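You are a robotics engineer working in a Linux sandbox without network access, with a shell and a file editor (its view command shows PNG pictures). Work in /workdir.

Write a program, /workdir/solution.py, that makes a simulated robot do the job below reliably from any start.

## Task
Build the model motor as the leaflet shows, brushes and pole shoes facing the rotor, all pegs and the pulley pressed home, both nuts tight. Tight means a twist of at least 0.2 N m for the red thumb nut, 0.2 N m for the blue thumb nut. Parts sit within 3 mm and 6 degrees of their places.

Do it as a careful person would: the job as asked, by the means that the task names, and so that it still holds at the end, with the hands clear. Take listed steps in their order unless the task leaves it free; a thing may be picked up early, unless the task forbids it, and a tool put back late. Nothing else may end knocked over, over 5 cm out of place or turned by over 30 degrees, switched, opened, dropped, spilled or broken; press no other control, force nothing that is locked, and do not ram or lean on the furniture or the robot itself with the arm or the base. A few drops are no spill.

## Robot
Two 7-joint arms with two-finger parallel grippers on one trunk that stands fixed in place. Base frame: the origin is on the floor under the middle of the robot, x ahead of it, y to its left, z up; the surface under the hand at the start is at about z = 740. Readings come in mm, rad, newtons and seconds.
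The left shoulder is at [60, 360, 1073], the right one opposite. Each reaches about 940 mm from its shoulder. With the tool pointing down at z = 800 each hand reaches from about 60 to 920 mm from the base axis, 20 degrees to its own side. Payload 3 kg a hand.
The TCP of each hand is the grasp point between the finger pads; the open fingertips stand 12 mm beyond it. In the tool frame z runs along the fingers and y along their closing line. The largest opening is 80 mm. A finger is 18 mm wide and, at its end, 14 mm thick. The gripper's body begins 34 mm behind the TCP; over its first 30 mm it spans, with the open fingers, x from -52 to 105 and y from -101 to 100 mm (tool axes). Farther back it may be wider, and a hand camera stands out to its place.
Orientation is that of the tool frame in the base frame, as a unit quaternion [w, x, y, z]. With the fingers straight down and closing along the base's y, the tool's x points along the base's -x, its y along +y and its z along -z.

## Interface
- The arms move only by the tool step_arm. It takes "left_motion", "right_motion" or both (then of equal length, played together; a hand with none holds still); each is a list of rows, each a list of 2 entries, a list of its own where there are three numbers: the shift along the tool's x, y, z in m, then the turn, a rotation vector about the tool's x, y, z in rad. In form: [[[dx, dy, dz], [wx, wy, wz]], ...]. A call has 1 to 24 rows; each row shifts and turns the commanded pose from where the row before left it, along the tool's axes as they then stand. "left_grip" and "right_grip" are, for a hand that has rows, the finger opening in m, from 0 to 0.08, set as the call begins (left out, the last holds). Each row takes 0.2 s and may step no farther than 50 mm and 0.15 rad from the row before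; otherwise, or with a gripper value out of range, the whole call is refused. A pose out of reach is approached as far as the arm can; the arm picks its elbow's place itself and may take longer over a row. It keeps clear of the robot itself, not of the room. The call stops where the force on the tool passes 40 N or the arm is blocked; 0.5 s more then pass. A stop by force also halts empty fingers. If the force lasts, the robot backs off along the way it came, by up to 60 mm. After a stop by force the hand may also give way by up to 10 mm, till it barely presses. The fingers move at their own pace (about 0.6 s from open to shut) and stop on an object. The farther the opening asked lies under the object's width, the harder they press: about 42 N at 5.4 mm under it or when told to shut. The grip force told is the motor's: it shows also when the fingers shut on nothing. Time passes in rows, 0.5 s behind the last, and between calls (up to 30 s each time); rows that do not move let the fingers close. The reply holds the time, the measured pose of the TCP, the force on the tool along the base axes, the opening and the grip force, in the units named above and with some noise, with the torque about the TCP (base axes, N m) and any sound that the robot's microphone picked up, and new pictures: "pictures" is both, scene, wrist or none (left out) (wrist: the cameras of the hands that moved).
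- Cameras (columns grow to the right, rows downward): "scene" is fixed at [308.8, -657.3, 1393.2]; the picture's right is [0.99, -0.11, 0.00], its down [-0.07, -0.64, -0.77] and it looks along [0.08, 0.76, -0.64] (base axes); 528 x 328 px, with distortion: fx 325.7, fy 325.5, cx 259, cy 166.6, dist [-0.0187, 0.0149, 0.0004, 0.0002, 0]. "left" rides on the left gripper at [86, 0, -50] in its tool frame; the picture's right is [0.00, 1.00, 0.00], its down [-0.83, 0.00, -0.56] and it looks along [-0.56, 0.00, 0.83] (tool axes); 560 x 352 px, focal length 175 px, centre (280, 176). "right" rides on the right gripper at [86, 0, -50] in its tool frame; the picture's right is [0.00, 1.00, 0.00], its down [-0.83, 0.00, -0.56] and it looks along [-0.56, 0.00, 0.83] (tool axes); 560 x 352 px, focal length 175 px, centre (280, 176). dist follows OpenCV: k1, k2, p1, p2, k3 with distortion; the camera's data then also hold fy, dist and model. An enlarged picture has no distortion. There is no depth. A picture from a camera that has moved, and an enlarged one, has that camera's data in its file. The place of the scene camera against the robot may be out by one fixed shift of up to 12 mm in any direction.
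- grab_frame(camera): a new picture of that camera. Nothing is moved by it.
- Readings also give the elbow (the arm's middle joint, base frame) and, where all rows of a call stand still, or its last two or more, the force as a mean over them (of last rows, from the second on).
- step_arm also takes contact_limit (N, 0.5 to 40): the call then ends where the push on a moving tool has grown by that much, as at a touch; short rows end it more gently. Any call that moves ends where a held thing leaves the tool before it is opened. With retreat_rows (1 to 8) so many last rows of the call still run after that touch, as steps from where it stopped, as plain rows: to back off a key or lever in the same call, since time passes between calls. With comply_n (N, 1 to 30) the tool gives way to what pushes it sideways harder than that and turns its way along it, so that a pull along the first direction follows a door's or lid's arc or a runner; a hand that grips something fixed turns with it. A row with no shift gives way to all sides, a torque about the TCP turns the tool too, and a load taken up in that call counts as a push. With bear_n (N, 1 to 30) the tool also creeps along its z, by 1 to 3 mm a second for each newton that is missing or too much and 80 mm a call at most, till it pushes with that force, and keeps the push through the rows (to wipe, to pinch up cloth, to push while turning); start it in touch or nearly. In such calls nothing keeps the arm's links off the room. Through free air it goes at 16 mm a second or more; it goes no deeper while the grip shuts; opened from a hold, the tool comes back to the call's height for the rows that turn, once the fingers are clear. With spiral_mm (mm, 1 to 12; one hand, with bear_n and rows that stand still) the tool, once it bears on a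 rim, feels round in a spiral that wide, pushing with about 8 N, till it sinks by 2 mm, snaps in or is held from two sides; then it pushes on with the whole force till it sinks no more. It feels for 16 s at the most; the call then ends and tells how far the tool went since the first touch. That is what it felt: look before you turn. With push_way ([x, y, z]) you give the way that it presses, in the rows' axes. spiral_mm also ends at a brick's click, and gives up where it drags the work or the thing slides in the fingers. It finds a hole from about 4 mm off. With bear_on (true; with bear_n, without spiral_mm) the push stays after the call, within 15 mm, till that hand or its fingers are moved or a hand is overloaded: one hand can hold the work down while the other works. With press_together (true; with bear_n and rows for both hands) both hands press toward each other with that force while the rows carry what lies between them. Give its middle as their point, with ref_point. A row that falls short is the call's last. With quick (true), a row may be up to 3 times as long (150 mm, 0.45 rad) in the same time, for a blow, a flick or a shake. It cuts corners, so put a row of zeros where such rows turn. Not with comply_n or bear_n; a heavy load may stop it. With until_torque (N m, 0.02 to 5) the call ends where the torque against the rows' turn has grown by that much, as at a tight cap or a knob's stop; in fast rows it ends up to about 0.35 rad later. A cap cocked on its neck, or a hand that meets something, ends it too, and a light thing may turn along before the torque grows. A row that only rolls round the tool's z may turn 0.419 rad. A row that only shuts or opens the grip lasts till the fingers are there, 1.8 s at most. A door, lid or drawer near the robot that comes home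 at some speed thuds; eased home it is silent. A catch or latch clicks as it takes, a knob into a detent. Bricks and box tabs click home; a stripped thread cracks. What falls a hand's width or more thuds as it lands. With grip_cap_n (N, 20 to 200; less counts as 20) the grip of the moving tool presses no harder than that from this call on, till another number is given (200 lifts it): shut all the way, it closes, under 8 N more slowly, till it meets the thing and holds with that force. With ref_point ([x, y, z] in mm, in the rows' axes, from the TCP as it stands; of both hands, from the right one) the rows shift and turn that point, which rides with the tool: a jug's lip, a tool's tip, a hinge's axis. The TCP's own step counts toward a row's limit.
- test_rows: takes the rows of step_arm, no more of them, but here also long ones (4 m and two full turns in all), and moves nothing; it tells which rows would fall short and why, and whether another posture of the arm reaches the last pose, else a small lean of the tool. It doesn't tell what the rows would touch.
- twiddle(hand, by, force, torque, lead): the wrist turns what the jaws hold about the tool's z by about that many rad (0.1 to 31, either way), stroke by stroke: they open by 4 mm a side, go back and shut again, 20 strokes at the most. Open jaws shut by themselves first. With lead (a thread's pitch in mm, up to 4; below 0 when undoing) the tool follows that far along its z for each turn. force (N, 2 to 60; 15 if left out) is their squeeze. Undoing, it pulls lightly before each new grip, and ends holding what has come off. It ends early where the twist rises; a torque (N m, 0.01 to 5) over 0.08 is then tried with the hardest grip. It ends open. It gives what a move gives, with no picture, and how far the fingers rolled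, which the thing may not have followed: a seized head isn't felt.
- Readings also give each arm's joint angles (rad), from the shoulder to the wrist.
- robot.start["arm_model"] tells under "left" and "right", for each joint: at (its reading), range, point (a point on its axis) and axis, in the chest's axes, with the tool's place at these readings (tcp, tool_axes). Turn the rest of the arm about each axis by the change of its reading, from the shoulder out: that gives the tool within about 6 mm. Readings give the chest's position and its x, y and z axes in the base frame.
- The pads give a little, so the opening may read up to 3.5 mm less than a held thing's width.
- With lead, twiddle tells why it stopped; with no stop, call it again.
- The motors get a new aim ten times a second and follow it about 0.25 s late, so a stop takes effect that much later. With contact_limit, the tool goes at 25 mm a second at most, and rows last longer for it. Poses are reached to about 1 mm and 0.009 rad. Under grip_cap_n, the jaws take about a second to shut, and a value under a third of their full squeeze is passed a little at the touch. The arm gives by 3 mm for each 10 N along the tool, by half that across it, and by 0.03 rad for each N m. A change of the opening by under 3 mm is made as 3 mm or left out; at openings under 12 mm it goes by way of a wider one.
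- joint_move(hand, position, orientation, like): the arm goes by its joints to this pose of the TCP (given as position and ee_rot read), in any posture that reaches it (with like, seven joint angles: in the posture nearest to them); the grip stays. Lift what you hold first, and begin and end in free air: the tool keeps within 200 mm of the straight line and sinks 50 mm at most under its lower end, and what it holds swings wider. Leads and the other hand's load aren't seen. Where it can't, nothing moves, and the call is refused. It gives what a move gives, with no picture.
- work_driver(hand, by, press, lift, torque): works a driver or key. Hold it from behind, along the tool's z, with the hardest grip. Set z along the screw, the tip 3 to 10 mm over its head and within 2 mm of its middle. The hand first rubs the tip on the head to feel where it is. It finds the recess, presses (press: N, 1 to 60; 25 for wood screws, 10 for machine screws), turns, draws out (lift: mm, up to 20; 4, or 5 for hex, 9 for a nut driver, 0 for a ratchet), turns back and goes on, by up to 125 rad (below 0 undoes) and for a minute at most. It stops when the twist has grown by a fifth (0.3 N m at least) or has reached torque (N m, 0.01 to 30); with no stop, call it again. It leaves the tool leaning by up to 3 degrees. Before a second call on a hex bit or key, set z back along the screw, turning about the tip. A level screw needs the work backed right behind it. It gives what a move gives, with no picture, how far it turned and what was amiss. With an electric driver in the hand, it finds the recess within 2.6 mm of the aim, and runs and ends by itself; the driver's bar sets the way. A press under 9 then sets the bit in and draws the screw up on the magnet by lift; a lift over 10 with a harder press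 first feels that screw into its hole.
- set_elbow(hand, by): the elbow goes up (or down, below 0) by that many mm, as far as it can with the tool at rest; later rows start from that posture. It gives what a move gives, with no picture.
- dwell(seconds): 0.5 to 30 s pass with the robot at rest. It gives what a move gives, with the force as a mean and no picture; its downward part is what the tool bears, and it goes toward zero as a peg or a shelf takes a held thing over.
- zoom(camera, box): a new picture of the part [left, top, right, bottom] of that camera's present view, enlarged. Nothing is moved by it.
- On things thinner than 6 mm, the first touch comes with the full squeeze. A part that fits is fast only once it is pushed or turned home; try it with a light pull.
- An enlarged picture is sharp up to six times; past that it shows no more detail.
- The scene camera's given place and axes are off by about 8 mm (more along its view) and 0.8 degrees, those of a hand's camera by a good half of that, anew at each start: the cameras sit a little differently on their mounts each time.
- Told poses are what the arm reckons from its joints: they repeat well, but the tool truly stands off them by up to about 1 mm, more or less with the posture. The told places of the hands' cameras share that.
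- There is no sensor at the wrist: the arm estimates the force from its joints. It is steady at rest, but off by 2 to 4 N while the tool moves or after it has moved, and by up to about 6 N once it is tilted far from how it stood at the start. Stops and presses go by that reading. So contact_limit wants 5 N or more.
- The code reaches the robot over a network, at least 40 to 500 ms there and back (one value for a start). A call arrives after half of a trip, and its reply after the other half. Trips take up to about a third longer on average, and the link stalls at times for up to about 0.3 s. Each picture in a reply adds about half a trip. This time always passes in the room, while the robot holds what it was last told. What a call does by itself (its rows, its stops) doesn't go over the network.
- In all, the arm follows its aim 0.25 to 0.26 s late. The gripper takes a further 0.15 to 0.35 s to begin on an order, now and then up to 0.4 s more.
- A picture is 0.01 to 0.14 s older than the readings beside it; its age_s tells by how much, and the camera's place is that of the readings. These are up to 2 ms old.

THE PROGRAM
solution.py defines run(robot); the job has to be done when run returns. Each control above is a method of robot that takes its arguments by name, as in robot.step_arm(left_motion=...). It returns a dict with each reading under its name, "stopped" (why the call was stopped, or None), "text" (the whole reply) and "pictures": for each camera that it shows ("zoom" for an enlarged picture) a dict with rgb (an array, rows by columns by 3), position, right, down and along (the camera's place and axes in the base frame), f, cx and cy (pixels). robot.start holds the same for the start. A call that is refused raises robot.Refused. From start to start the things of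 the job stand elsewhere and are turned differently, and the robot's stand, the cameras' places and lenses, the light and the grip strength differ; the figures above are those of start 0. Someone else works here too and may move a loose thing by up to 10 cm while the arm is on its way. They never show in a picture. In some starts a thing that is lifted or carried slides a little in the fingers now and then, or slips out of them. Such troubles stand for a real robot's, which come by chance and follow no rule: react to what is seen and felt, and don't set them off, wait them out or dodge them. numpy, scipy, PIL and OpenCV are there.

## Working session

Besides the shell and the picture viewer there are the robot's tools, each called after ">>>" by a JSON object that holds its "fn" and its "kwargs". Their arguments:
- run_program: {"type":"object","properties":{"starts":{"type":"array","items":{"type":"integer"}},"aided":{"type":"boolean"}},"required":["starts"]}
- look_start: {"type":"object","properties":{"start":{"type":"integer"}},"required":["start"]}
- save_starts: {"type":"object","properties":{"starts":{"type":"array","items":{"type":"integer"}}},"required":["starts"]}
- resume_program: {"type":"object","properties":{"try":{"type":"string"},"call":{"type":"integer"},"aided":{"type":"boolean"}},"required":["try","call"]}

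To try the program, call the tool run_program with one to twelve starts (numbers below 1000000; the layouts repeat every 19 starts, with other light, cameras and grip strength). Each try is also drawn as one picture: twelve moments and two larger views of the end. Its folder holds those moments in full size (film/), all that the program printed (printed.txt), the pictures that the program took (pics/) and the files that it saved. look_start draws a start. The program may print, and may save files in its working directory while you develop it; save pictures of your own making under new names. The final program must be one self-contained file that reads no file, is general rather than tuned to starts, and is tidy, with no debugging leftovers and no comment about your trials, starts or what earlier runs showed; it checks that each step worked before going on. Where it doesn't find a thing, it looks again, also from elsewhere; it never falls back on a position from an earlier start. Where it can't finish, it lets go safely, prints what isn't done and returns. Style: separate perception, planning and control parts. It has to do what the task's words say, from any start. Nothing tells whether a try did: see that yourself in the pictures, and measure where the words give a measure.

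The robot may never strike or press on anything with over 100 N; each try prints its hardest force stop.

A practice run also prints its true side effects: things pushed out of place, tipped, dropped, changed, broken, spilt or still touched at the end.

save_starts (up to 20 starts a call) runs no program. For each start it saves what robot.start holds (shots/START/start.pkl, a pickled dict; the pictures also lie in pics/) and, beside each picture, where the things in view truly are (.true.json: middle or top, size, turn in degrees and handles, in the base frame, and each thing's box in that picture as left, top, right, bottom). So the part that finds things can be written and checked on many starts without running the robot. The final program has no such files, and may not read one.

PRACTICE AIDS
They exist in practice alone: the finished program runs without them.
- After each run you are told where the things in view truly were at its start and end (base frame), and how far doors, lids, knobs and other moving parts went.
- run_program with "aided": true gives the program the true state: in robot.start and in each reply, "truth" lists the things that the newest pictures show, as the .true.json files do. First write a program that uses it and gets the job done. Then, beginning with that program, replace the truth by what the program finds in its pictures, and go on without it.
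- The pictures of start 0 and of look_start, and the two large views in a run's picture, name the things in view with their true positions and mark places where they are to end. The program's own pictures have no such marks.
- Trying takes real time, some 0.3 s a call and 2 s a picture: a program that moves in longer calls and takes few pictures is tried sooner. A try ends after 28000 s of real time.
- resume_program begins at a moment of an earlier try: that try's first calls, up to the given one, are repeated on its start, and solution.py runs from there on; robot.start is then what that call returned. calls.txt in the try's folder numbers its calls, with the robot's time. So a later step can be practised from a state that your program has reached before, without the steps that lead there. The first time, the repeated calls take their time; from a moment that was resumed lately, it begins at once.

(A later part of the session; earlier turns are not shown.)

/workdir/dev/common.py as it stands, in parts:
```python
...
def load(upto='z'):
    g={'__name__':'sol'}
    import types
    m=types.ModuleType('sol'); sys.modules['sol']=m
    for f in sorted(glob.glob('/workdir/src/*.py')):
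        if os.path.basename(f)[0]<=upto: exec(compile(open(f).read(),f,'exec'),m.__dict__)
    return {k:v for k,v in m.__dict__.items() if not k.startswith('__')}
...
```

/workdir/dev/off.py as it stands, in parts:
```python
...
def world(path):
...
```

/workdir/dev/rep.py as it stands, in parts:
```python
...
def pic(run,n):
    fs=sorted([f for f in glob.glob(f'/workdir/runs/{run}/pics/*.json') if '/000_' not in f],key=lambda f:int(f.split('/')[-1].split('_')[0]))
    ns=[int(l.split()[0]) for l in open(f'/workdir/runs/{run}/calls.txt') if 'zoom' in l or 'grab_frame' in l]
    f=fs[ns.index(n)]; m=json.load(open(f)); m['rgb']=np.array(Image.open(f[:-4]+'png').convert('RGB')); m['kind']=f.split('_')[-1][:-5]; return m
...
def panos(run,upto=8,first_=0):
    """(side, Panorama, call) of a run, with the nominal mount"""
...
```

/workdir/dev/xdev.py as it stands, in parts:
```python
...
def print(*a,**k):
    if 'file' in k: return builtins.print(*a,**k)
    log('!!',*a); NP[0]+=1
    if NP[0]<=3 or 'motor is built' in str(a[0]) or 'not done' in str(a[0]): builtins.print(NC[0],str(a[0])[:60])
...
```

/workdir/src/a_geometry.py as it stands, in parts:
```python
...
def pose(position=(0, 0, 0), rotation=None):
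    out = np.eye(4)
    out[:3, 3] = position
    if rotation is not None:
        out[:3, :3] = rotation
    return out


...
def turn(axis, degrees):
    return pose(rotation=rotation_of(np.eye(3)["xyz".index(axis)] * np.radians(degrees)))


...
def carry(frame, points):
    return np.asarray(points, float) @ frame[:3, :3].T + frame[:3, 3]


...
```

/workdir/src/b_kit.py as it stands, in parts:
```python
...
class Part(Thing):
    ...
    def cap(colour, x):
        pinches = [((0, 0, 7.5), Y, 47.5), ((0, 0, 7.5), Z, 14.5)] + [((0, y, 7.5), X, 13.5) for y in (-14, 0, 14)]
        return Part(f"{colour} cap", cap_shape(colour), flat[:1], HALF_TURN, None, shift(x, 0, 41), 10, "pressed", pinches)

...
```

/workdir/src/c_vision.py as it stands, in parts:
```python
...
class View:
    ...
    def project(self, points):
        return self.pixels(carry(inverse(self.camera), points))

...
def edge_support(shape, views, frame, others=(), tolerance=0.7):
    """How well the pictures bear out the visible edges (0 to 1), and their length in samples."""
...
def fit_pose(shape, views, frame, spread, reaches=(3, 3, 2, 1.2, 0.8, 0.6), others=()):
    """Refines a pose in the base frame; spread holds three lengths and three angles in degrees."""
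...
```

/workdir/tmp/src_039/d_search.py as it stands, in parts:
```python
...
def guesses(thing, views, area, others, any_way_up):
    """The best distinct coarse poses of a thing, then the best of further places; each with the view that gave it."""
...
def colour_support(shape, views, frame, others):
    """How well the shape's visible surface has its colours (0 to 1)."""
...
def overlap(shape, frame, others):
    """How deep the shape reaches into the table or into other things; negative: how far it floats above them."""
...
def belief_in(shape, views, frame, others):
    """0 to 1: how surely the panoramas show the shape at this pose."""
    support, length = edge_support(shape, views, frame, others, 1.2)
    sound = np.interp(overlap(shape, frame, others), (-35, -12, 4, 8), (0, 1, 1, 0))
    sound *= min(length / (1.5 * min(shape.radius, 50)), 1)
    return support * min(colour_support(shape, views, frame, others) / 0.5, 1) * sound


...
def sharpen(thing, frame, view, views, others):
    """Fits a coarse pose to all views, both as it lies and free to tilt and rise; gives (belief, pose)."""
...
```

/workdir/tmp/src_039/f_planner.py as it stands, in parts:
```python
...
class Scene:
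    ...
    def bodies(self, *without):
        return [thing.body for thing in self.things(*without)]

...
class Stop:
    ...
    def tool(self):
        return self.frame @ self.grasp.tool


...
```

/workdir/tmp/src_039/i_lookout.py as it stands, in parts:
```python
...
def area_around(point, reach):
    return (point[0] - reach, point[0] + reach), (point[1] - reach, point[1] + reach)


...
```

```bash
cd /workdir && cat src/d_search.py; cat dev/rep.py dev/off.py
```

```text
# ======================================================================================
# Perception: finding things in wide views of the table
# ======================================================================================

# Red against green, yellow against blue and log brightness against the white table: (means, spreads).
TONES = {
    "red": ((0.35, 0.19, -0.7), (0.10, 0.08, 0.7)), "orange": ((0.26, 0.30, -0.55), (0.07, 0.07, 0.6)),
    "yellow": ((0.06, 0.29, -0.25), (0.05, 0.08, 0.6)), "green": ((-0.23, 0.03, -0.7), (0.09, 0.07, 0.7)),
    "blue": ((-0.08, -0.26, -0.6), (0.06, 0.07, 0.7)), "black": ((0.0, -0.015, -1.35), (0.04, 0.045, 0.5)),
    "white": ((0.0, -0.01, 0.05), (0.035, 0.04, 0.4)), "metal": ((-0.01, -0.02, -0.3), (0.035, 0.045, 0.6)),
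    "grey": ((-0.01, -0.02, -0.25), (0.03, 0.035, 0.4)), "iron": ((0.02, 0.0, -0.65), (0.07, 0.07, 0.6)),
    "brass": ((0.08, 0.27, -0.5), (0.08, 0.11, 0.8)), "copper": ((0.22, 0.24, -0.8), (0.11, 0.10, 0.8)),
    "wood": ((0.07, 0.125, -0.38), (0.035, 0.04, 0.5)),
}
COLOURS = list(TONES)
SLANTS = 8
SURE = 0.55
FIRST_GUESSES, ALL_GUESSES = 7, 22


def sphere(count):
    """Directions spread evenly over the sphere."""
    z = 1 - (2 * np.arange(count) + 1) / count
    angles = np.arange(count) * np.pi * (3 - np.sqrt(5))
    return np.column_stack([np.sqrt(1 - z * z) * np.cos(angles), np.sqrt(1 - z * z) * np.sin(angles), z])


SIGHT_LINES = sphere(240)


def white_of(rgb):
    """The colour of the white table top in a picture that shows plenty of it."""
    pixels = rgb.reshape(-1, 3).astype(float)
    darkest = pixels.min(axis=1)
    low, high = np.percentile(darkest, [85, 97])
    return pixels[(darkest >= low) & (darkest <= high)].mean(axis=0)


def packed(maps):
    return np.array([np.int8(np.rint(values * FINE)) for values in maps])


class Panorama(View):
    """A wide view with half-sized maps of how well each pixel suits a colour or an edge's slant."""

    def __init__(self, picture, white, tool, mount, hiders=()):
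        super().__init__(picture, tool, mount, hiders)
        red, green, blue = (self.smoothed()[::2, ::2] / white).astype(np.float32).transpose(2, 0, 1)
        total = red + green + blue + 0.1
        tones = np.stack([(red - green) / total, ((red + green) / 2 - blue) / total, np.log(total / 3)], axis=-1)
        self.likeness = packed(np.exp(-0.5 * np.sum(((tones - np.float32(mean)) / np.float32(spread)) ** 2, axis=-1))
                               for mean, spread in TONES.values())
        gx, gy = (slope / FINE for slope in self.slopes)
        xx, yy, xy = np.sum(gx * gx, axis=2), np.sum(gy * gy, axis=2), np.sum(gx * gy, axis=2)
        strength, slant = self.strength(np.sqrt(xx + yy) / 1.5), np.arctan2(2 * xy, xx - yy)
        self.edges = packed(cv2.dilate(strength * np.exp(2.5 * (np.cos(slant - 2 * np.pi * k / SLANTS) - 1)),
                                       np.ones((2, 2)))[::2, ::2] for k in range(SLANTS))
        self.widened = {}

    def half_pixels(self, length):
        """About how many pixels of the maps a length on the table spans."""
        return length * self.focal / 2 / (self.camera[2, 3] - TABLE)

    def near_edges(self, slack):
        """The edge maps, widened by slack mm, and weakened where edges run all ways."""
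        slack = max(round(self.half_pixels(slack)), 1)
        if slack not in self.widened:
            kernel = cv2.getStructuringElement(cv2.MORPH_ELLIPSE, (2 * slack - 1, 2 * slack - 1))
            maps = np.array([cv2.GaussianBlur(cv2.dilate(edges / FINE, kernel), (0, 0), 0.8 * slack) for edges in self.edges])
            self.widened[slack] = packed(maps - 0.5 * maps.mean(axis=0))
        return self.widened[slack]

    def promise(self, shape):
        """High where the shape's colours and edges of several slants come together."""
        reach = self.half_pixels(min(shape.radius, 60))
        promise = cv2.GaussianBlur(self.likeness[COLOURS.index(shape.colours[0])] / FINE, (0, 0), reach / 5)
        for colour in {"brass", "copper"}.intersection(shape.colours):
            patches = cv2.blur(self.likeness[COLOURS.index(colour)] / FINE, (3, 3))
            promise *= 0.1 + np.minimum(cv2.dilate(patches, np.ones((int(2 * reach),) * 2)), 0.6)
        slants = np.array([cv2.blur(edges / FINE, (int(2.2 * reach),) * 2) for edges in self.edges]).clip(0)
        return promise * np.minimum(np.sqrt(np.max(slants[:SLANTS // 2] * slants[SLANTS // 2:], axis=0)), 0.025)

    def look_up(self, maps, layers, in_camera):
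        scale = self.focal / 2 / np.maximum(in_camera[..., 2], 1)
        column, row = (np.clip(in_camera[..., k] * scale + (self.centre[k] / 2 + 0.5), 0, maps.shape[2 - k] - 1)
                       .astype(np.int32) for k in (0, 1))
        return maps[layers, row, column].mean(axis=-1) / FINE


@functools.lru_cache(maxsize=None)
def looks_of(shape, sight_line):
    """Edge and surface samples (about the middle) that show from one of the sight lines, and how telling they are."""
    eye = shape.middle + 400 * SIGHT_LINES[sight_line]
    edges, skin = shape.edges_seen_from(eye), shape.skin_seen_from(eye)
    edges = edges if len(edges) else np.arange(len(shape.edge_points))
    lengths = np.cumsum(shape.edge_weights[edges] * np.linalg.norm(
        np.cross(shape.edge_tangents[edges], SIGHT_LINES[sight_line]), axis=1))
    edges = edges[np.searchsorted(lengths, (np.arange(72) + 0.5) / 72 * lengths[-1])]
    telling = (len(skin) / len(shape.skin_points)) ** 0.3
    skin = skin[np.linspace(0, len(skin) - 1, 32).astype(int)]
    return (shape.edge_points[edges] - shape.middle, shape.edge_tangents[edges], shape.skin_points[skin] - shape.middle,
            np.array([COLOURS.index(colour) for colour in shape.skin_colours[skin]]), telling)


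class Templates:
    """A shape in many attitudes, as a panorama would show it near one point."""

    def __init__(self, shape, view, rotations, near):
        self.view = view
        self.eye, self.axes = view.camera[:3, 3], view.camera[:3, :3]
        sight_lines = np.argmax((unit(self.eye - near) @ rotations) @ SIGHT_LINES.T, axis=1)
        *samples, self.colours, self.telling = map(np.array, zip(*(looks_of(shape, k) for k in sight_lines)))
        self.edges, tangents, self.skin = (np.float32(rows @ rotations.transpose(0, 2, 1) @ self.axes) for rows in samples)
        seen = self.edges + (near - self.eye) @ self.axes
        along = view.pixels(seen + tangents) - view.pixels(seen)
        self.slants = np.rint(np.arctan2(along[..., 0], -along[..., 1]) / np.pi * SLANTS).astype(int) % SLANTS

    def scores(self, attitudes, middles, slack, stride=1):
        """How well edges and colours agree, for pairs of an attitude's index and a place of the middle."""
        view, middles = self.view, np.float32((middles - self.eye) @ self.axes)[:, None]
        some = attitudes, slice(None, None, stride)
        edges = view.look_up(view.near_edges(slack), self.slants[some], middles + self.edges[some])
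        colours = view.look_up(view.likeness, self.colours[some], middles + self.skin[some])
        return edges * (0.2 + colours) * self.telling[attitudes]


def attitudes_of(thing, rests, step):
    """Rotations for all headings of the rests, without look-alikes, and the middle's height for each."""
    twins = np.array(thing.twins)[:, :3, :3]
    rotations, heights = np.empty((0, 3, 3)), []
    for up, lift in rests:
        height = TABLE + lift - np.min((thing.shape.corners - thing.shape.middle) @ up)
        for degrees in np.arange(*thing.headings, step):
            rotation = (turn("z", degrees) @ upright(up))[:3, :3]
            traces = rotations.reshape(-1, 9) @ (rotation @ twins).reshape(-1, 9).T
            if np.all(traces < 1 + 2 * np.cos(np.radians(0.8 * step))):
                rotations = np.vstack([rotations, rotation[None]])
                heights.append(height)
    return rotations, np.array(heights)


def scan(shape, view, spots, rotations, heights, slack):
    """Tries the shape in every attitude on the sight lines to some neighbouring spots; gives (score, pose) pairs."""
    eye = view.camera[:3, 3]
    middles = eye + (spots - eye) * ((heights[:, None] - eye[2]) / (spots[:, 2] - eye[2]))[..., None]
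    templates = Templates(shape, view, rotations, middles.mean(axis=(0, 1)))
    attitude, spot = np.indices(middles.shape[:2]).reshape(2, -1)
    for stride, keep in ((5, len(spot) // 25 + 100), (1, 30)):
        scores = np.concatenate([templates.scores(attitude[some], middles[attitude[some], spot[some]], slack, stride)
                                 for some in np.array_split(np.arange(len(spot)), len(spot) // 8000 + 1)])
        best = np.argsort(-scores)[:keep]
        attitude, spot, scores = attitude[best], spot[best], scores[best]
    return [(score, pose(middles[a, s], rotations[a]) @ pose(-shape.middle)) for score, a, s in zip(scores, attitude, spot)]


def likely_spots(shape, views, area, others, step, count):
    """Free spots of the area where the shape might lie, each with the view that looks most steeply on it."""
    xs, ys = (np.arange(low, high, step) for low, high in area)
    spots = np.stack([*np.meshgrid(xs, ys), np.full((len(ys), len(xs)), TABLE + 10)], axis=-1).reshape(-1, 3)
    steepness, promise = np.zeros((2, len(views), len(spots)))
    for k, view in enumerate(views):
        pixels = view.project(spots)
        whole = view.contains(pixels, 2 * view.half_pixels(min(shape.radius, 60)))
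        steepness[k] = unit(view.camera[:3, 3] - spots)[:, 2] * (0.5 * view.contains(pixels) + whole)
        inside = np.flatnonzero(steepness[k] > 0)
        if len(inside):
            promise[k, inside] = view.promise(shape)[tuple((pixels[inside, ::-1] / 2).astype(int).T)]
    chosen = steepness.argmax(axis=0)
    promise = promise[chosen, np.arange(len(spots))]
    order = np.argsort(-promise)
    order = order[promise[order] > 0.02 * promise.max()]
    for other, frame in others:
        near = np.linalg.norm(spots[order] - carry(frame, other.middle), axis=1) < other.radius + 10
        near[near] = other.depth(carry(inverse(frame), spots[order[near]] - (0, 0, 3))) < -1
        order = order[~near]
    return spots[order[:count]], chosen[order[:count]]


def same_pose(thing, a, b, distance, degrees):
    return (np.linalg.norm(carry(a, thing.shape.middle) - carry(b, thing.shape.middle)) < distance
            and any(gap(a @ twin, b)[1] < degrees for twin in thing.twins))


def is_platform(shape):
    """Whether parts may lie on it: the holders, the rests and the base."""
    return shape.colours[0] in ("wood", "grey")


def onto_platform(shape, frame, view, others):
    """Slides a pose that was guessed on the table up the line of sight, if a platform is under it."""
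    middle = carry(frame, shape.middle)
    ray = view.camera[:3, 3] - middle
    lifted = pose(HOLDER_HEIGHT * ray / ray[2]) @ frame
    probe = np.r_[carry(lifted, shape.middle)[:2], TABLE + HOLDER_HEIGHT - 3]
    on_top = any(is_platform(other) and other.depth(carry(inverse(place), probe)) < -3 for other, place in others)
    return lifted if on_top else frame


def guesses(thing, views, area, others, any_way_up):
    """The best distinct coarse poses of a thing, then the best of further places; each with the view that gave it."""
    shape = thing.shape
    slack = np.clip(shape.radius / 22, 1.5, 5) + any_way_up
    step = np.clip(np.degrees(3 * slack / shape.radius), 16 if any_way_up else 4, 20)
    rests = [(up, 0) for up in sphere(int(40000 / step ** 2))] if any_way_up else thing.rests
    rotations, heights = attitudes_of(thing, rests, step)
    taken = [body for body in others if not (isinstance(thing, Part) and is_platform(body[0]))]
    spots, chosen = likely_spots(shape, views, area, taken, 1.0 + 1.3 * slack, 1500000 // len(rotations))
    cells = np.column_stack([chosen, spots[:, :2] // 70])
    found = []
    for cell in np.unique(cells, axis=0):
        view, here = views[int(cell[0])], spots[np.all(cells == cell, axis=1)]
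        found += [(score, frame, view) for score, frame in scan(shape, view, here, rotations, heights, slack)]
    found.sort(key=lambda entry: -entry[0])
    kept = []
    for score, frame, view in found:
        apart = (6 * slack, 30) if len(kept) < FIRST_GUESSES else (12 + shape.radius / 3, 100)
        if len(kept) < ALL_GUESSES and score > 0.4 * found[0][0] and not any(
                same_pose(thing, frame, other, *apart) for other, _ in kept):
            kept.append((frame, view))
    return [(onto_platform(shape, frame, view, others), view) for frame, view in kept]


def climb(shape, views, frame, steps, count=200):
    """Improves a coarse pose by trying ever smaller random changes; the rows of steps span them."""
    random = np.random.default_rng(0)
    for size in 0.7 ** np.arange(7):
        changes = size * random.normal(size=(count, len(steps))) @ steps
        middle = carry(frame, shape.middle)
        rotations = Rotation.from_rotvec(changes[:, 3:]).as_matrix() @ frame[:3, :3]
        scores = sum(Templates(shape, view, rotations, middle).scores(np.arange(count), middle + changes[:, :3], 3 * size)
                     for view in views)
        frame = about_middle(shape, frame, changes[np.argsort(-scores)[:count // 25]].mean(axis=0))
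    return frame


def colour_support(shape, views, frame, others):
    """How well the shape's visible surface has its colours (0 to 1)."""
    values, groups = [np.zeros(1)], [np.array([COLOURS.index(shape.colours[0])])]
    for view in views:
        index = shape.skin_seen_from(carry(inverse(frame), view.camera[:3, 3]))[::2]
        points = carry(frame, shape.skin_points[index])
        shown = view.shows(points, others)
        columns, rows = (view.project(points[shown]) / 2 + 0.5).astype(int).T
        groups.append(np.array([COLOURS.index(colour) for colour in shape.skin_colours[index[shown]]], int))
        values.append(view.likeness[groups[-1], rows, columns] / FINE)
    values = np.concatenate(values)
    return strict_mean(values, np.ones(len(values)), np.concatenate(groups))


def overlap(shape, frame, others):
    """How deep the shape reaches into the table or into other things; negative: how far it floats above them."""
    points = carry(frame, shape.cloud[::4])
    deepest = TABLE - points[:, 2].min()
    for other, place in others:
        if np.linalg.norm(carry(place, other.middle) - carry(frame, shape.middle)) < other.radius + shape.radius:
            deepest = max(deepest, -other.depth(carry(inverse(place), points)).min())
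    return deepest


def out_of_table(shape, frame):
    """The pose, raised by what little it may have sunk into the table."""
    return shift(z=np.clip(TABLE - carry(frame, shape.corners)[:, 2].min(), 0, 2.5)) @ frame


def belief_in(shape, views, frame, others):
    """0 to 1: how surely the panoramas show the shape at this pose."""
    support, length = edge_support(shape, views, frame, others, 1.2)
    sound = np.interp(overlap(shape, frame, others), (-35, -12, 4, 8), (0, 1, 1, 0))
    sound *= min(length / (1.5 * min(shape.radius, 50)), 1)
    return support * min(colour_support(shape, views, frame, others) / 0.5, 1) * sound


def views_onto(point, views):
    return [view for view in views
            if view.contains(view.project(point), 20) and unit(view.camera[:3, 3] - point)[2] > 0.65]


def sharpen(thing, frame, view, views, others):
    """Fits a coarse pose to all views, both as it lies and free to tilt and rise; gives (belief, pose)."""
    shape, middle = thing.shape, carry(frame, thing.shape.middle)
    views = list(dict.fromkeys([view, *views_onto(middle, views)]))
    steps = np.diag([3, 3, 1, 0.2, 0.2, min(6 / shape.radius, 0.15)])
    lying, poses = [climb(shape, views, frame, steps[[0, 1, 5]], 100)], []
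    if isinstance(thing, Part):
        ray = unit(view.camera[:3, 3] - middle)
        free = climb(shape, views, pose(7 * ray) @ frame, np.vstack([steps, [*(9 * ray), 0, 0, 0]]))
        free = fit_pose(shape, views, free, (2, 2, 3, 5, 5, 3), (3, 2, 1.5, 1.2), others)
        lying.append(thing.rest_near(free, 3.5, 7))
        poses.append((0.0, out_of_table(shape, free)))
    poses += [(0.04, fit_pose(shape, views, place, (2, 2, 0.1, 0.1, 0.1, 2), (3, 2, 1.2), others))
              for place in lying if place is not None]
    return max(((bonus + belief_in(shape, views, place, others), place) for bonus, place in poses), key=first)


def find(thing, views, area, others):
    """The likeliest pose of a thing within an area ((x from, to), (y from, to)), as (belief, pose)."""
    best = (0.0, None)
    for any_way_up in (False, True) if isinstance(thing, Part) else (False,):
        for count, (frame, view) in enumerate(guesses(thing, views, area, others, any_way_up)):
            if count < FIRST_GUESSES or best[0] < SURE + 0.1:
                best = max(best, sharpen(thing, frame, view, views, others), key=first)
        if best[0] > SURE:
            break
    return best
from off import *
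def pic(run,n):
    fs=sorted([f for f in glob.glob(f'/workdir/runs/{run}/pics/*.json') if '/000_' not in f],key=lambda f:int(f.split('/')[-1].split('_')[0]))
    ns=[int(l.split()[0]) for l in open(f'/workdir/runs/{run}/calls.txt') if 'zoom' in l or 'grab_frame' in l]
    f=fs[ns.index(n)]; m=json.load(open(f)); m['rgb']=np.array(Image.open(f[:-4]+'png').convert('RGB')); m['kind']=f.split('_')[-1][:-5]; return m
def tool_of(m):
    return pose(m['position'],Rotation.from_matrix(np.column_stack([m['right'],m['down'],m['along']])).as_matrix())@inverse(NOMINAL_MOUNT)
def panos(run,upto=8,first_=0):
    """(side, Panorama, call) of a run, with the nominal mount"""
    out=[]; L=[l.split() for l in open(f'/workdir/runs/{run}/calls.txt')]
    for l in L:
        if 'grab_frame' in l and int(l[0])>=first_ and len(out)<upto:
            n=int(l[0]); w=pic(run,n); P=[pic(run,n+k) for k in(1,2,3,4)]; T=[]; size=np.array(w['rgb'].shape[1::-1],float)
            for p,c in zip(P,((0.5,0),(1.5,0),(0.5,1),(1.5,1))):
                (a,b),(c_,d)=np.rint(np.array([c,np.add(c,1)])*size/3).astype(int)
                T.append(np.clip(p['rgb']*(w['rgb'][b:d,a:c_].mean()/p['rgb'].mean()),0,255).astype(np.uint8))
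            whole={**P[0],'rgb':np.vstack([np.hstack(T[:2]),np.hstack(T[2:])])}; t=tool_of(P[0])
            out.append((w['kind'],Panorama(whole,white_of(w['rgb']),t,NOMINAL_MOUNT,[(hand_shape(80,False),t)]),n))
    return out
def views(run):
    st=pickle.load(open(f'/workdir/runs/{run}/ck_s.pkl','rb')); P=panos(run)
    for s,v,_ in P: v.camera=v.tool@st['arms'][s][0]
    return [v for _,v,_ in P]
from common import *
S=load('z');globals().update(S)
def desc(st): return st and f"{st.side[0]} w{st.grasp.width} tcp{np.round(st.grasp.tool[:3,3],0)} tilt{tilt_of(st.tool):.0f} str{st.cost:.1f}"
def world(path):
    st=pickle.load(open(f'/workdir/runs/{path}.pkl','rb')); s0=st['start']
    chest=pose(s0['chest position'],np.array(s0['chest axes']).T)
    K={h:Kinematics(s0['arm_model'][h],chest) for h in('left','right')}
    sc=Scene()
    for t,f in zip([sc.base,*sc.holders,*sc.parts],st['frames']): t.frame=f
    for p,m in zip(sc.parts,st['mounted']): p.mounted=m
    sc.fixtures=[Thing(n,S[n.replace(' ','_')+'_shape'](),[],[],f) for n,f in st['fix']]
    return sc,Planner(sc,K)
def plan(sc,out='/workdir/tmp/a.png',box=None,k=1.2,extra=()):
    b=sc.base.middle; x0,x1,y0,y1=box or (230,900,b[1]-450,b[1]+450)
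    im=np.full((int((x1-x0)*k),int((y1-y0)*k),3),255,np.uint8)
    C=dict(red=(220,0,0),orange=(255,140,0),yellow=(220,200,0),green=(0,150,0),blue=(0,60,255),black=(0,0,0),white=(230,230,230),metal=(140,150,160),grey=(180,180,190),iron=(90,90,90),brass=(200,160,40),copper=(170,80,30),wood=(220,190,140),hand=(255,0,255))
    sol=[(carry(F,s.corners),s.colour) for sh,F in sc.bodies() for s in sh.solids]
    px=lambda P:cv2.convexHull(np.int32(np.c_[(y1-P[:,1])*k,(x1-P[:,0])*k]))
    for P,c in sorted(sol,key=lambda e:e[0][:,2].max() if e[0][:,2].max()<950 else 0): cv2.fillPoly(im,[px(P)],C[c]); cv2.polylines(im,[px(P)],True,(60,60,60))
    for sh,F in extra:
        for s in sh.solids: cv2.polylines(im,[px(carry(F,s.corners))],True,(255,0,255))
    Image.fromarray(im).save(out)
```

```bash
cd /workdir/dev && sed -n 372,394p ../runs/040_start68/calls.txt | cut -c1-60 | tr '\n' ';'; cat > t.py <<'E'
from rep import *
run='040_start68'
L=[l.split() for l in open(f'/workdir/runs/{run}/calls.txt')]
ns=[int(l[0]) for l in L if 'zoom' in l and 386<int(l[0])<394]
P=panos(run,2,373)
ims=[pic(run,n)['rgb'] for n in ns[:2]]
for _,v,_ in P:
    u,w=v.project(np.array([[470,-321,752.]]))[0].astype(int)
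    ims.append(cv2.resize(v.rgb[max(w-88,0):w+88,max(u-140,0):u+140],(560,352)))
Image.fromarray(np.vstack([np.hstack(ims[:2]),np.hstack(ims[2:])])).save('/workdir/tmp/a.png')
E
python3 t.py
```

```text
372 526.1 s joint_move;373 528.3 s joint_move;374 529.4 s dwell;375 529.6 s grab_frame;376 529.8 s zoom;377 530.0 s zoom;378 530.2 s zoom;379 530.4 s zoom;380 532.8 s joint_move;381 533.9 s dwell;382 534.0 s grab_frame;383 534.2 s zoom;384 534.4 s zoom;385 534.6 s zoom;386 534.8 s zoom;387 548.9 s joint_move;388 550.0 s dwell;389 550.2 s zoom;390 552.1 s joint_move;391 553.2 s dwell;392 553.4 s zoom;393 560.8 s joint_move;394 561.9 s dwell;
```

View /workdir/tmp/a.png

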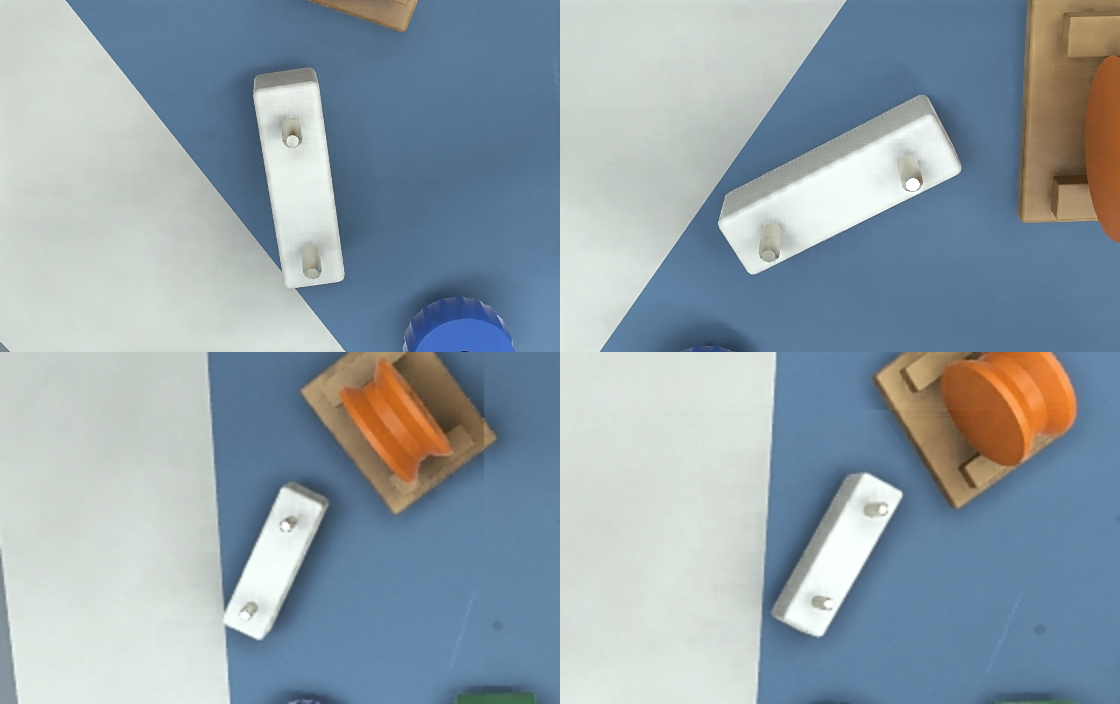

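```bash
cd /workdir/dev && grep -n -A22 'def stable_ups' ../src/a_geometry.py; cat > t.py <<'E'
from rep import *
import time
run='040_start68'
st=pickle.load(open(f'/workdir/runs/{run}/ck_end.pkl','rb')); sc,pl=world(f'{run}/ck_end')
P=panos(run,2,373)
for s,v,_ in P: v.camera=v.tool@st['arms'][s][0]
V=[v for _,v,_ in P]; cap=sc.parts[4]; others=sc.bodies()
for p in sc.parts: print(p.name,np.round(p.shape.stable_ups,2).tolist())
for yaw in (63,-27):
    F=pose((470,-321,752))@turn('z',yaw)@turn('y',180)@pose(-cap.shape.middle)
    F=fit_pose(cap.shape,V,F,(2,2,.1,.1,.1,2),(3,2,1.2),others)
    print(yaw,carry(F,cap.shape.middle),belief_in(cap.shape,V,F,others),edge_support(cap.shape,V,F,others,1.2),colour_support(cap.shape,V,F,others),overlap(cap.shape,F,others))
for any_ in (False,True):
    t=time.time(); G=guesses(cap,V,area_around((440,-344),200),others,any_); print(time.time()-t)
    for f,v in G[:12]:
        b,g=sharpen(cap,f,v,V,others); print(np.round(carry(f,cap.shape.middle)),np.round(f[2,:3],2),'->',round(b,2),np.round(carry(g,cap.shape.middle)),np.round(g[2,:3],2))
E
python3 t.py; sed -n 1,220p ../src/c_vision.py
```

```text
199:    def stable_ups(self):
200-        """The axes that can point up while the shape lies still on a level top."""
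201-        centre = self.skin_points.mean(axis=0)
202-        ups = []
203-        for *normal, offset in np.unique(np.round(ConvexHull(self.corners).equations, 3), axis=0):
204-            foot = carry(upright(normal), self.corners[self.corners @ normal + offset > -0.3] - centre)[:, :2]
205-            if -ConvexHull(foot, qhull_options="QJ").equations[:, 2].max() > 0.2 * -(centre @ normal + offset):
206-                ups.append(-unit(normal))
207-        return ups
208-
209-    def depth(self, points):
210-        return np.min([solid.depth(points) for solid in self.solids], axis=0)
211-
212-    def blocks(self, points, eye):
213-        return np.any([solid.blocks(points, eye) for solid in self.solids], axis=0)
214-
215-    def edges_seen_from(self, eye):
216-        """Indices of the creases and contours that show from a point in the shape's frame."""
217-        front = np.einsum("nkd,nd->nk", self.edge_faces, eye - self.edge_points) > 0
218-        index = np.flatnonzero(np.where(self.edge_sharp, front.any(axis=1), front[:, 0] != front[:, 1]))
219-        return index[~self.blocks(self.edge_points[index], eye)]
220-
221-    def skin_seen_from(self, eye):
black post [[1.0, 0.0, 0.0], [-0.0, 1.0, -0.0], [0.0, 0.0, -1.0], [0.0, -1.0, 0.0], [-1.0, 0.0, -0.0]]
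white post [[1.0, 0.0, 0.0], [-0.0, 1.0, -0.0], [0.0, 0.0, -1.0], [0.0, -1.0, 0.0], [-1.0, 0.0, -0.0]]
rotor []
black cap [[1.0, 0.0, 0.0], [-0.0, 1.0, -0.0], [0.0, 0.0, -1.0], [0.0, -1.0, 0.0], [-1.0, 0.0, -0.0]]
white cap [[1.0, 0.0, 0.0], [-0.0, 1.0, -0.0], [0.0, 0.0, -1.0], [0.0, -1.0, 0.0], [-1.0, 0.0, -0.0]]
pulley [[1.0, 0.0, 0.0], [-1.0, 0.0, -0.0]]
yellow brush holder [[1.0, 0.0, -0.0], [-0.0, 1.0, -0.0], [0.0, 0.0, -1.0], [0.0, -0.95, 0.3], [-1.0, -0.0, -0.0]]
green brush holder [[1.0, 0.0, -0.0], [-0.0, 1.0, -0.0], [0.0, 0.0, -1.0], [0.0, -0.95, 0.3], [-1.0, -0.0, -0.0]]
red pole shoe [[1.0, -0.0, 0.0], [-0.0, 1.0, -0.0], [-0.0, -0.99, 0.15], [-1.0, 0.0, -0.0]]
blue pole shoe [[1.0, -0.0, 0.0], [-0.0, 1.0, -0.0], [-0.0, -0.99, 0.15], [-1.0, 0.0, -0.0]]
first coil [[-0.0, -0.0, 1.0], [0.0, -0.0, -1.0]]
second coil [[-0.0, -0.0, 1.0], [0.0, -0.0, -1.0]]
bridge [[1.0, 0.0, 0.0], [0.0, 0.0, 1.0], [0.0, 0.0, -1.0], [-1.0, 0.0, 0.0]]
red nut [[-0.0, 0.0, 1.0], [0.0, -0.0, -1.0]]
blue nut [[-0.0, 0.0, 1.0], [0.0, -0.0, -1.0]]
63 [ 471.06 -320.88  752.01] 0.8145118251972207 (np.float64(0.8145118251972207), np.float64(300.8445987386873)) 0.7770285410632527 0.3465396327532062
-27 [ 470.15 -320.85  752.  ] 0.04036988246253641 (np.float64(0.05926254528244937), np.float64(300.23346658310794)) 0.34060199633791266 0.3504237816151772
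0.43639373779296875
[ 471. -326.  747.] [1. 0. 0.] -> 0.46 [ 469. -325.  747.] [ 1. -0. -0.]
[ 471. -314.  747.] [1. 0. 0.] -> 0.45 [ 474. -316.  747.] [1. 0. 0.]
[ 572. -485.  747.] [1. 0. 0.] -> 0.43 [ 572. -486.  747.] [1. 0. 0.]
[ 462. -320.  747.] [1. 0. 0.] -> 0.46 [ 469. -325.  747.] [ 1. -0. -0.]
[ 480. -317.  747.] [1. 0. 0.] -> 0.45 [ 474. -316.  747.] [1. 0. 0.]
[ 566. -408.  747.] [1. 0. 0.] -> 0.17 [ 559. -410.  759.] [ 1.   -0.01  0.08]
[ 545. -408.  747.] [1. 0. 0.] -> 0.13 [ 544. -409.  747.] [ 1. -0.  0.]
[ 423. -408.  747.] [1. 0. 0.] -> 0.14 [ 424. -410.  759.] [1.   0.01 0.08]
[ 518. -408.  747.] [1. 0. 0.] -> 0.13 [ 518. -410.  759.] [1.   0.   0.08]
[ 563. -485.  747.] [1. 0. 0.] -> 0.38 [ 562. -486.  747.] [ 1.  0. -0.]
[ 488. -408.  747.] [1. 0. 0.] -> 0.14 [ 488. -410.  759.] [ 1.   -0.01  0.08]
[ 399. -408.  747.] [1. 0. 0.] -> 0.14 [ 401. -410.  759.] [1.   0.01 0.08]
1.6026699542999268
[ 349. -463.  757.] [-0.43 -0.52  0.74] -> 0.19 [ 349. -459.  757.] [-0.43 -0.52  0.74]
[ 412. -405.  761.] [ 0.   -0.85  0.53] -> 0.16 [ 412. -405.  762.] [-0.08 -0.51  0.86]
[ 349. -446.  757.] [-0.43 -0.52  0.74] -> 0.18 [ 349. -441.  757.] [-0.43 -0.52  0.74]
[ 564. -405.  760.] [-0.03  0.66  0.75] -> 0.32 [ 566. -405.  760.] [-0.03  0.66  0.75]
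[ 548. -405.  760.] [-0.03  0.66  0.75] -> 0.21 [ 546. -405.  760.] [-0.03  0.66  0.75]
[ 564. -405.  759.] [-0.08 -0.59  0.8 ] -> 0.18 [ 561. -405.  758.] [-0.08 -0.35  0.93]
[ 531. -405.  760.] [-0.03  0.66  0.75] -> 0.2 [ 530. -405.  760.] [-0.03  0.66  0.75]
[ 591. -383.  755.] [-0.47 -0.27  0.84] -> 0.33 [ 592. -386.  755.] [-0.47 -0.27  0.84]
[ 356. -210.  760.] [ 0.16 -0.7   0.7 ] -> 0.17 [ 359. -212.  775.] [ 0.15 -0.61  0.78]
[ 436. -405.  759.] [-0.08 -0.59  0.8 ] -> 0.19 [ 434. -405.  759.] [-0.08 -0.44  0.9 ]
[ 356. -272.  758.] [ 0.21 -0.45  0.87] -> 0.15 [ 356. -270.  758.] [ 0.21 -0.45  0.87]
[ 356. -238.  758.] [ 0.21 -0.45  0.87] -> 0.19 [ 359. -239.  771.] [ 0.15 -0.49  0.86]


# ======================================================================================
# Perception: pictures, and fitting shapes to them
# ======================================================================================

NOMINAL_MOUNT = frame_from((86, 0, -50), (-0.827, 0, -0.5623), (-0.5623, 0, 0.827))
FINE = np.float32(127)  # Maps of pictures are kept as whole numbers, in so many steps to the unit.


def sample(image, pixels):
    """Bilinear look-up of an image at an array of (column, row)."""
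    grid = pixels.astype(np.float32).reshape(len(pixels), -1, 2)
    values = cv2.remap(image, grid, None, cv2.INTER_LINEAR, borderMode=cv2.BORDER_REPLICATE)
    return values.reshape(pixels.shape[:-1] + image.shape[2:])


class View:
    """One undistorted picture of a hand camera, with what may stand in its way."""

    def __init__(self, picture, tool, mount, hiders=()):
        self.rgb = picture["rgb"]
        self.focal = picture["f"]
        self.centre = np.array([picture["cx"], picture["cy"]]) - 0.5
        self.size = np.array(self.rgb.shape[1::-1])
        self.tool = tool
        self.camera = tool @ mount
        self.hiders = list(hiders)
        smooth = self.smoothed()
        self.slopes = [np.int16(np.rint(cv2.Sobel(smooth, -1, *order, scale=FINE / 8))) for order in ((1, 0), (0, 1))]
        self.grain = max(float(np.median(np.linalg.norm(self.slopes[0][::2, ::2], axis=2))) / FINE, 0.35)

    def smoothed(self):
        return cv2.GaussianBlur(self.rgb.astype(np.float32), (0, 0), 1.0)

    def pixels(self, in_camera):
        return in_camera[..., :2] / np.maximum(in_camera[..., 2:], 1.0) * self.focal + self.centre

    def project(self, points):
        return self.pixels(carry(inverse(self.camera), points))

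    def rays(self, pixels):
        flat = (np.asarray(pixels, float) - self.centre) / self.focal
        return np.concatenate([flat, np.ones_like(flat[..., :1])], axis=-1) @ self.camera[:3, :3].T

    def contains(self, pixels, margin=2):
        return np.all((pixels >= margin) & (pixels <= self.size - 1 - margin), axis=-1)

    def shows(self, points, others=()):
        """Which points are in the picture and not behind a known thing."""
        free = self.contains(self.project(points))
        eye = self.camera[:3, 3]
        for shape, frame in [*self.hiders, *others]:
            towards, to_middle = unit(points - eye), carry(frame, shape.middle) - eye
            near = free & (np.linalg.norm(np.cross(towards, to_middle), axis=1) < shape.radius)
            if near.any():
                back = inverse(frame)
                free[near] = ~shape.blocks(carry(back, points[near]), carry(back, eye))
        return free

    def strength(self, contrast):
        """0 to 1: how surely a colour slope is an edge and not grain or shading."""
        return contrast ** 2 / (contrast ** 2 + (1.5 + 3 * self.grain) ** 2)


@dataclass
class Matches:
    """Points of a shape's edges, and the lines in a picture on which they were found."""
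    points: np.ndarray
    normals: np.ndarray
    targets: np.ndarray
    strengths: np.ndarray
    weights: np.ndarray
    scales: np.ndarray
    groups: np.ndarray

    def misfit(self, view, in_camera):
        """Distance of each point from its line, in mm at the thing."""
        return (np.sum(view.pixels(carry(in_camera, self.points)) * self.normals, axis=1) - self.targets) * self.scales


def match_edges(shape, view, in_camera, reach, others=()):
    """Looks across each visible edge, up to reach mm to either side, for the likeliest slope."""
    index = shape.edges_seen_from(inverse(in_camera)[:3, 3])
    index = index[view.shows(carry(view.camera @ in_camera, shape.edge_points[index]), others)]
    if len(index) < 5:
        return None
    points = shape.edge_points[index]
    seen = carry(in_camera, points)
    pixels, scales = view.pixels(seen), seen[:, 2] / view.focal
    along = view.pixels(carry(in_camera, points + 0.1 * shape.edge_tangents[index])) - pixels
    weights = shape.edge_weights[index] * np.minimum(np.linalg.norm(along, axis=1) * scales / 0.1, 1.0)
    along = unit(along)
    normals = along[:, ::-1] * (1, -1)
    span = max(reach / np.median(scales), 2.0)
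    offsets = np.arange(-np.ceil(span) - 1, np.ceil(span) + 2)
    grid = pixels[:, None] + offsets[:, None] * normals[:, None]
    gx, gy = (sum(sample(slope, grid + k * along[:, None]) / FINE for k in (-1.5, 0, 1.5)) / 3 for slope in view.slopes)
    across = np.linalg.norm(gx * normals[:, :1, None] + gy * normals[:, 1:, None], axis=2)
    askew = np.linalg.norm(gx * along[:, :1, None] + gy * along[:, 1:, None], axis=2)
    before, middle, after = across[:, :-2], across[:, 1:-1], across[:, 2:]
    strengths = view.strength(np.maximum(across - askew, 0)[:, 1:-1]) * ((middle >= before) & (middle > after))
    best = np.argmax(strengths * middle ** 0.3 * np.exp(-(offsets[1:-1] / span) ** 2), axis=1)
    rows = np.arange(len(best))
    a, b, c = before[rows, best], middle[rows, best], after[rows, best]
    found = offsets[1:-1][best] + np.clip((a - c) / np.minimum(2 * (a - 2 * b + c), -1e-6), -0.5, 0.5)
    return Matches(points, normals, np.sum(pixels * normals, axis=1) + found, strengths[rows, best], weights, scales,
                   shape.edge_groups[index])


def align(shape, views, in_camera, spread, reaches, others=()):
    """Finds the parameters for which in_camera(parameters, view) lays the shape on its edges.

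    The parameters start at zero and are held to about +- spread; reaches narrows the search round by round.
    """
    spread = np.asarray(spread, float)
    values = np.zeros(len(spread))
    nudges = np.diag(spread * 1e-3)
    for reach in reaches:
        found = [(view, match_edges(shape, view, in_camera(values, view), reach, others)) for view in views]
        found = [(view, matches) for view, matches in found if matches is not None]
        if not found:
            break
        trust = np.concatenate([matches.strengths * matches.weights for _, matches in found])
        noise = np.concatenate([np.maximum(0.35 * reach, 0.7 * matches.scales) for _, matches in found])

        def misfits(parameters):
            return np.concatenate([matches.misfit(view, in_camera(parameters, view)) for view, matches in found])

        errors = misfits(values)
        jacobian = np.column_stack([(misfits(values + nudge) - errors) * 1e3 for nudge in nudges])
        step = np.zeros(len(spread))
        for _ in range(4):
            weights = trust / (1 + ((errors + jacobian @ step) / noise) ** 2) ** 2 / (2 * noise) ** 2
            normal = jacobian.T @ (weights[:, None] * jacobian) + np.eye(len(spread))
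            step = -np.linalg.solve(normal, jacobian.T @ (weights * errors) + values / spread)
        values = values + step * spread
    return values


def strict_mean(values, weights, groups):
    """A mean in which a small group that fails counts for more than its size."""
    sizes = np.bincount(groups, weights)
    means = np.bincount(groups, weights * values) / np.maximum(sizes, 1e-9)
    return np.exp(np.sqrt(sizes) @ np.log(means + 0.1) / max(np.sqrt(sizes).sum(), 1e-9)) - 0.1


def edge_support(shape, views, frame, others=(), tolerance=0.7):
    """How well the pictures bear out the visible edges (0 to 1), and their length in samples."""
    borne, weights, groups = [np.zeros(1)], [np.full(1, 1e-3)], [np.zeros(1, int)]
    for view in views:
        in_camera = inverse(view.camera) @ frame
        matches = match_edges(shape, view, in_camera, 1.2 * tolerance, others)
        if matches is not None:
            close = np.exp(-(matches.misfit(view, in_camera) / np.maximum(tolerance, 1.5 * matches.scales)) ** 2)
            borne.append(matches.strengths * close)
            weights.append(matches.weights)
            groups.append(2 * matches.groups + (np.abs(matches.normals[:, 0]) > 0.707))
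    weights = np.concatenate(weights)
    return strict_mean(np.concatenate(borne), weights, np.concatenate(groups)), weights.sum()


def about_middle(shape, frame, six):
    """The pose moved by a shift and a turn about the shape's middle, both along the outer axes."""
    middle = carry(frame, shape.middle)
    return pose(middle + six[:3], rotation_of(six[3:])) @ pose(-middle) @ frame


def fit_pose(shape, views, frame, spread, reaches=(3, 3, 2, 1.2, 0.8, 0.6), others=()):
    """Refines a pose in the base frame; spread holds three lengths and three angles in degrees."""
    def in_camera(six, view):
        return inverse(view.camera) @ about_middle(shape, frame, six)

    spread = np.r_[spread[:3], np.radians(spread[3:])]
    return about_middle(shape, frame, align(shape, views, in_camera, spread, reaches, others))


def fit_in_jaws(shape, view, others, in_tool, pivot, play, start=(0, 0, 0)):
    """Refines the pose of a held shape in the tool's frame; gives (support, pose).

    The pads leave it free to slide between them and to swivel about the pivot, by about play (mm, degrees),
    and to cock a little. start is such a change to begin from: (along x, along z, degrees).
    """
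    begin = pose(pivot) @ shift(start[0], 0, start[1]) @ turn("y", start[2])

    def changed(six):
        return begin @ twist(six) @ pose(-pivot) @ in_tool

    to_camera = inverse(view.camera) @ view.tool
    spread = [play[0], 0.3, play[0], *np.radians([0.2 + play[1] / 6, play[1], 0.3])]
    reaches = (3, 2, 1.2, 0.8, 0.6) if play[0] > 1 else (1.5, 1, 0.8, 0.6)
    found = changed(align(shape, [view], lambda six, _: to_camera @ changed(six), spread, reaches, others))
    return edge_support(shape, [view], view.tool @ found, others)[0], found


def fit_mount(shape, views, wide_views, frame, mount):
    """Fits a camera's mount together with the pose of a shape that lies flat; gives (support, mount, pose)."""
    def frame_at(values):
        return frame @ twist(np.r_[values[6:9], 0, 0, values[9]])

    def in_camera(values, view):
        return inverse(view.tool @ mount @ twist(values[:6])) @ frame_at(values)

    values = align(shape, views + wide_views, in_camera, [5, 5, 8, 0.01, 0.01, 0.01, 8, 8, 1, 0.02],
                   [12, 12, 8, 8, 5, 5, 3, 3, 2, 1, 0.8, 0.6, 0.6])
    supports = [edge_support(shape, [view], view.camera @ in_camera(values, view))[0] for view in views]
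    return np.mean(supports), mount @ twist(values[:6]), frame_at(values)


def bore_is_as_thought(view, frame):
    """Whether the pulley's face in view is bored or plain as its pose says; the bore shows dark."""
    face = np.sign(carry(inverse(frame), view.camera[:3, 3])[0])
    around = np.array([twin[:3, 1] for twin in round_about("x")])
    middle, rim = (sample(view.smoothed(), view.project(carry(frame, 8 * face * X + np.vstack([r * around for r in radii]))))
                   .sum(axis=-1) for radii in ((1, 2, 3), (8, 11)))
    return (middle.mean() < 0.75 * np.median(rim)) == (face < 0)
```

```bash
cd /workdir/runs && for f in 031_*/log.txt 032_*/log.txt 034_*/log.txt 039_*/log.txt 040_*/log.txt; do grep -B3 -A0 'slipped out' $f | grep -E '^ [0-9]|slipped' | tail -3 | sed -E 's/ F \[[^]]*\]//; s/; the commanded.*//; s/ the held thing left the tool/ LEFT/' | tr '\n' '|' | cut -c1-250 | sed "s#^#${f%/*} #"; done | grep slipped; sed -n 1,116p ../src/h_mover.py
```

```text
032_start39  109 197.1 step l  [557.5 401.6 830.3] w 36.0 row 2: LEFT|!! the black post has slipped out of the left hand|
034_start46  103 144.6 step l contact_limi=16 [584.2 103.8 765.6] w 40.3 | 104 145.8 step l  [584.9 103.3 799.1] w 30.2 row 4: LEFT|!! the black post has slipped out of the left hand|
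034_start49  661 1013.0 step r  [462.2 -94.4 835. ] w 36.1 | 662 1014.1 step r  [462.3 -94.7 865.3] w 26.2 row 2: LEFT|!! the second coil has slipped out of the right hand|
034_start50  725 1255.6 step r contact_limi=16 [ 462.3 -375.4  772.4] w 36.7 | 726 1257.6 step r  [ 461.3 -375.1  805.3] w 0.0 row 4: LEFT|!! the first coil has slipped out of the right hand|
039_start56  232 312.4 join l  [ 448.9  640.6 1010.3] w 56.2 | 233 315.1 join r  [500.8  71.6 852.4] w 16.5 stopped: LEFT|!! the black post has slipped out of the right hand|
039_start61  1045 1576.9 twid r by=31 force=15 torque=0.35 lead=1.0 [ 483.7 -159.8  875.7] w 5.0 the grip shut on nothing fingers rolled: 1.047 strokes: 1| 1046 1578.2 step r contact_limi=7.0 [ 484.  -159.7  875.6] w 4.8 row 3: TOUCH|!! the blue nut has slipped 
040_start62  574 826.8 step r  [ 564.8 -331.5  831.5] w 0.0 row 2: LEFT|!! the blue pole shoe has slipped out of the right hand|
040_start68  371 524.7 step r  [ 440.9 -343.6  832.2] w 13.9 | 372 526.1 join r  [ 442.2 -341.7  830.7] w 0.0 stopped: LEFT|!! the white cap has slipped out of the right hand|
040_start69  711 1025.8 step l  [543.9 277.  835.8] w 24.4 row 2: LEFT|!! the second coil has slipped out of the left hand|
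040_start71  662 891.7 step r  [ 636.8 -167.9  866.5] w 36.7 | 663 893.0 join r  [ 571.6 -135.2  903.9] w 0.0 stopped: LEFT|!! the second coil has slipped out of the right hand|


# ======================================================================================
# Control: moving both arms about the table
# ======================================================================================

DOWN = turn("y", 180)
SIGN = {"left": 1, "right": -1}
SHORT_LEG = 0.35


class Mover:
    """Takes either arm from place to place, over the things on the table and past the other arm."""

    def __init__(self, robot, scene):
        self.scene = scene
        left, right = Arm(robot, "left"), Arm(robot, "right")
        left.other, right.other = right, left
        self.arms = {"left": left, "right": right}
        self.planner = Planner(scene, {side: arm.kinematics for side, arm in self.arms.items()})

    def surroundings(self, arm):
        """Points on all that the arm's hand and its load must keep off."""
        things = self.scene.things(arm.load and arm.load.part)
        other_hand = carry(arm.other.tool, hand_shape(round(arm.other.width)).cloud)
        return np.vstack([other_hand] + [thing.cloud[::3] for thing in things])

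    def route(self, arm, target, joints=None, headroom=0):
        """The planner's way to a pose, or None. joints is a posture near the one wanted."""
        goal = arm.kinematics.solve(target, joints) if joints is not None else None
        if goal is None:
            goal = arm.kinematics.posture(target)
        if goal is None:
            return None
        load = (arm.load.part, arm.load.grasp) if arm.load else ()
        return self.planner.way(arm.side, arm.joints, target, goal, self.planner.boxes(arm.width, *load),
                                self.surroundings(arm), headroom)

    def follow(self, arm, legs, insist):
        """Goes through the postures by the joints; False if the arm has taken up others on the way.

        A leg that the arm declines is cut in two. With insist, a short one is then made as a wary straight move.
        """
        while legs:
            tool = arm.kinematics.forward(legs[0])[0]
            try:
                self.expect_free(arm, arm.swing(tool, legs[0]))
            except Refusal:
                if np.abs(legs[0] - arm.joints).max() > SHORT_LEG:
                    legs = [(arm.joints + legs[0]) / 2, *legs]
                    continue
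                if not insist:
                    raise
                self.expect_free(arm, arm.glide(tool, stride=10, contact_limit=12))
            if len(legs) > 1 and np.abs(legs[0] - arm.joints).max() > SHORT_LEG:
                return False
            legs = legs[1:]
        return True

    def get_over(self, arm, target, joints, headroom, insist):
        """Brings the tool to a place over a pose. As the arm picks its elbow's place, every rise calls for a new plan."""
        for _ in range(7):
            way = self.route(arm, target, joints, headroom)
            if way is None:
                break
            rise, legs = way
            if rise:
                self.expect_free(arm, arm.glide(shift(z=rise) @ arm.aim, stride=25))
            elif self.follow(arm, legs, insist):
                return
        raise Refusal("no way")

    def travel(self, arm, target, joints=None, opening=None):
        """Brings the tool to a pose: up, across and down; higher up if the arm declines."""
        for headroom, insist in ((0, False), (50, False), (0, True)):
            with contextlib.suppress(Refusal):
                self.get_over(arm, target, joints, headroom, insist)
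                if opening is not None or gap(arm.aim, target)[0] > 1:
                    self.expect_free(arm, arm.glide(target, stride=20, opening=opening))
                return
        self.planner.shun(arm.side, target)
        raise Refusal(f"the {arm.side} arm has no free way")

    def visit(self, arm, targets):
        """Goes to the first of the poses that lies in free air and can be reached. False if there is none."""
        for target in targets:
            if self.planner.in_free_air(target, self.planner.boxes(arm.width), self.surroundings(arm)) \
                    and self.route(arm, target):
                with contextlib.suppress(Refusal):
                    self.travel(arm, target)
                    return True
        return False

    @staticmethod
    def expect_free(arm, reply):
        if reply["stopped"]:
            arm.settle()
            raise Trouble(f"the {arm.side} arm was stopped on its way")

    def park(self, arm):
        """Takes an arm to its own side, out of the other's way."""
        if SIGN[arm.side] * arm.tool[1, 3] > 600 and not arm.load and arm.tool[2, 3] > TABLE + 220:
            return
        if arm.load:
            self.travel(arm, pose((450, SIGN[arm.side] * 380, TABLE + 150), arm.tool[:3, :3]), arm.joints)
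        else:
            self.travel(arm, shift(450, SIGN[arm.side] * 640, TABLE + 270) @ DOWN)

    def take_turn(self, side):
        """The arm of that side, with the other one parked."""
        self.park(self.arms[side].other)
        return self.arms[side]

    def free_arm(self, point):
        """The arm that is to look at a point: an empty one, and of those the nearer."""
        return self.take_turn(min(self.arms, key=lambda side: (bool(self.arms[side].load), -SIGN[side] * point[1])))
```

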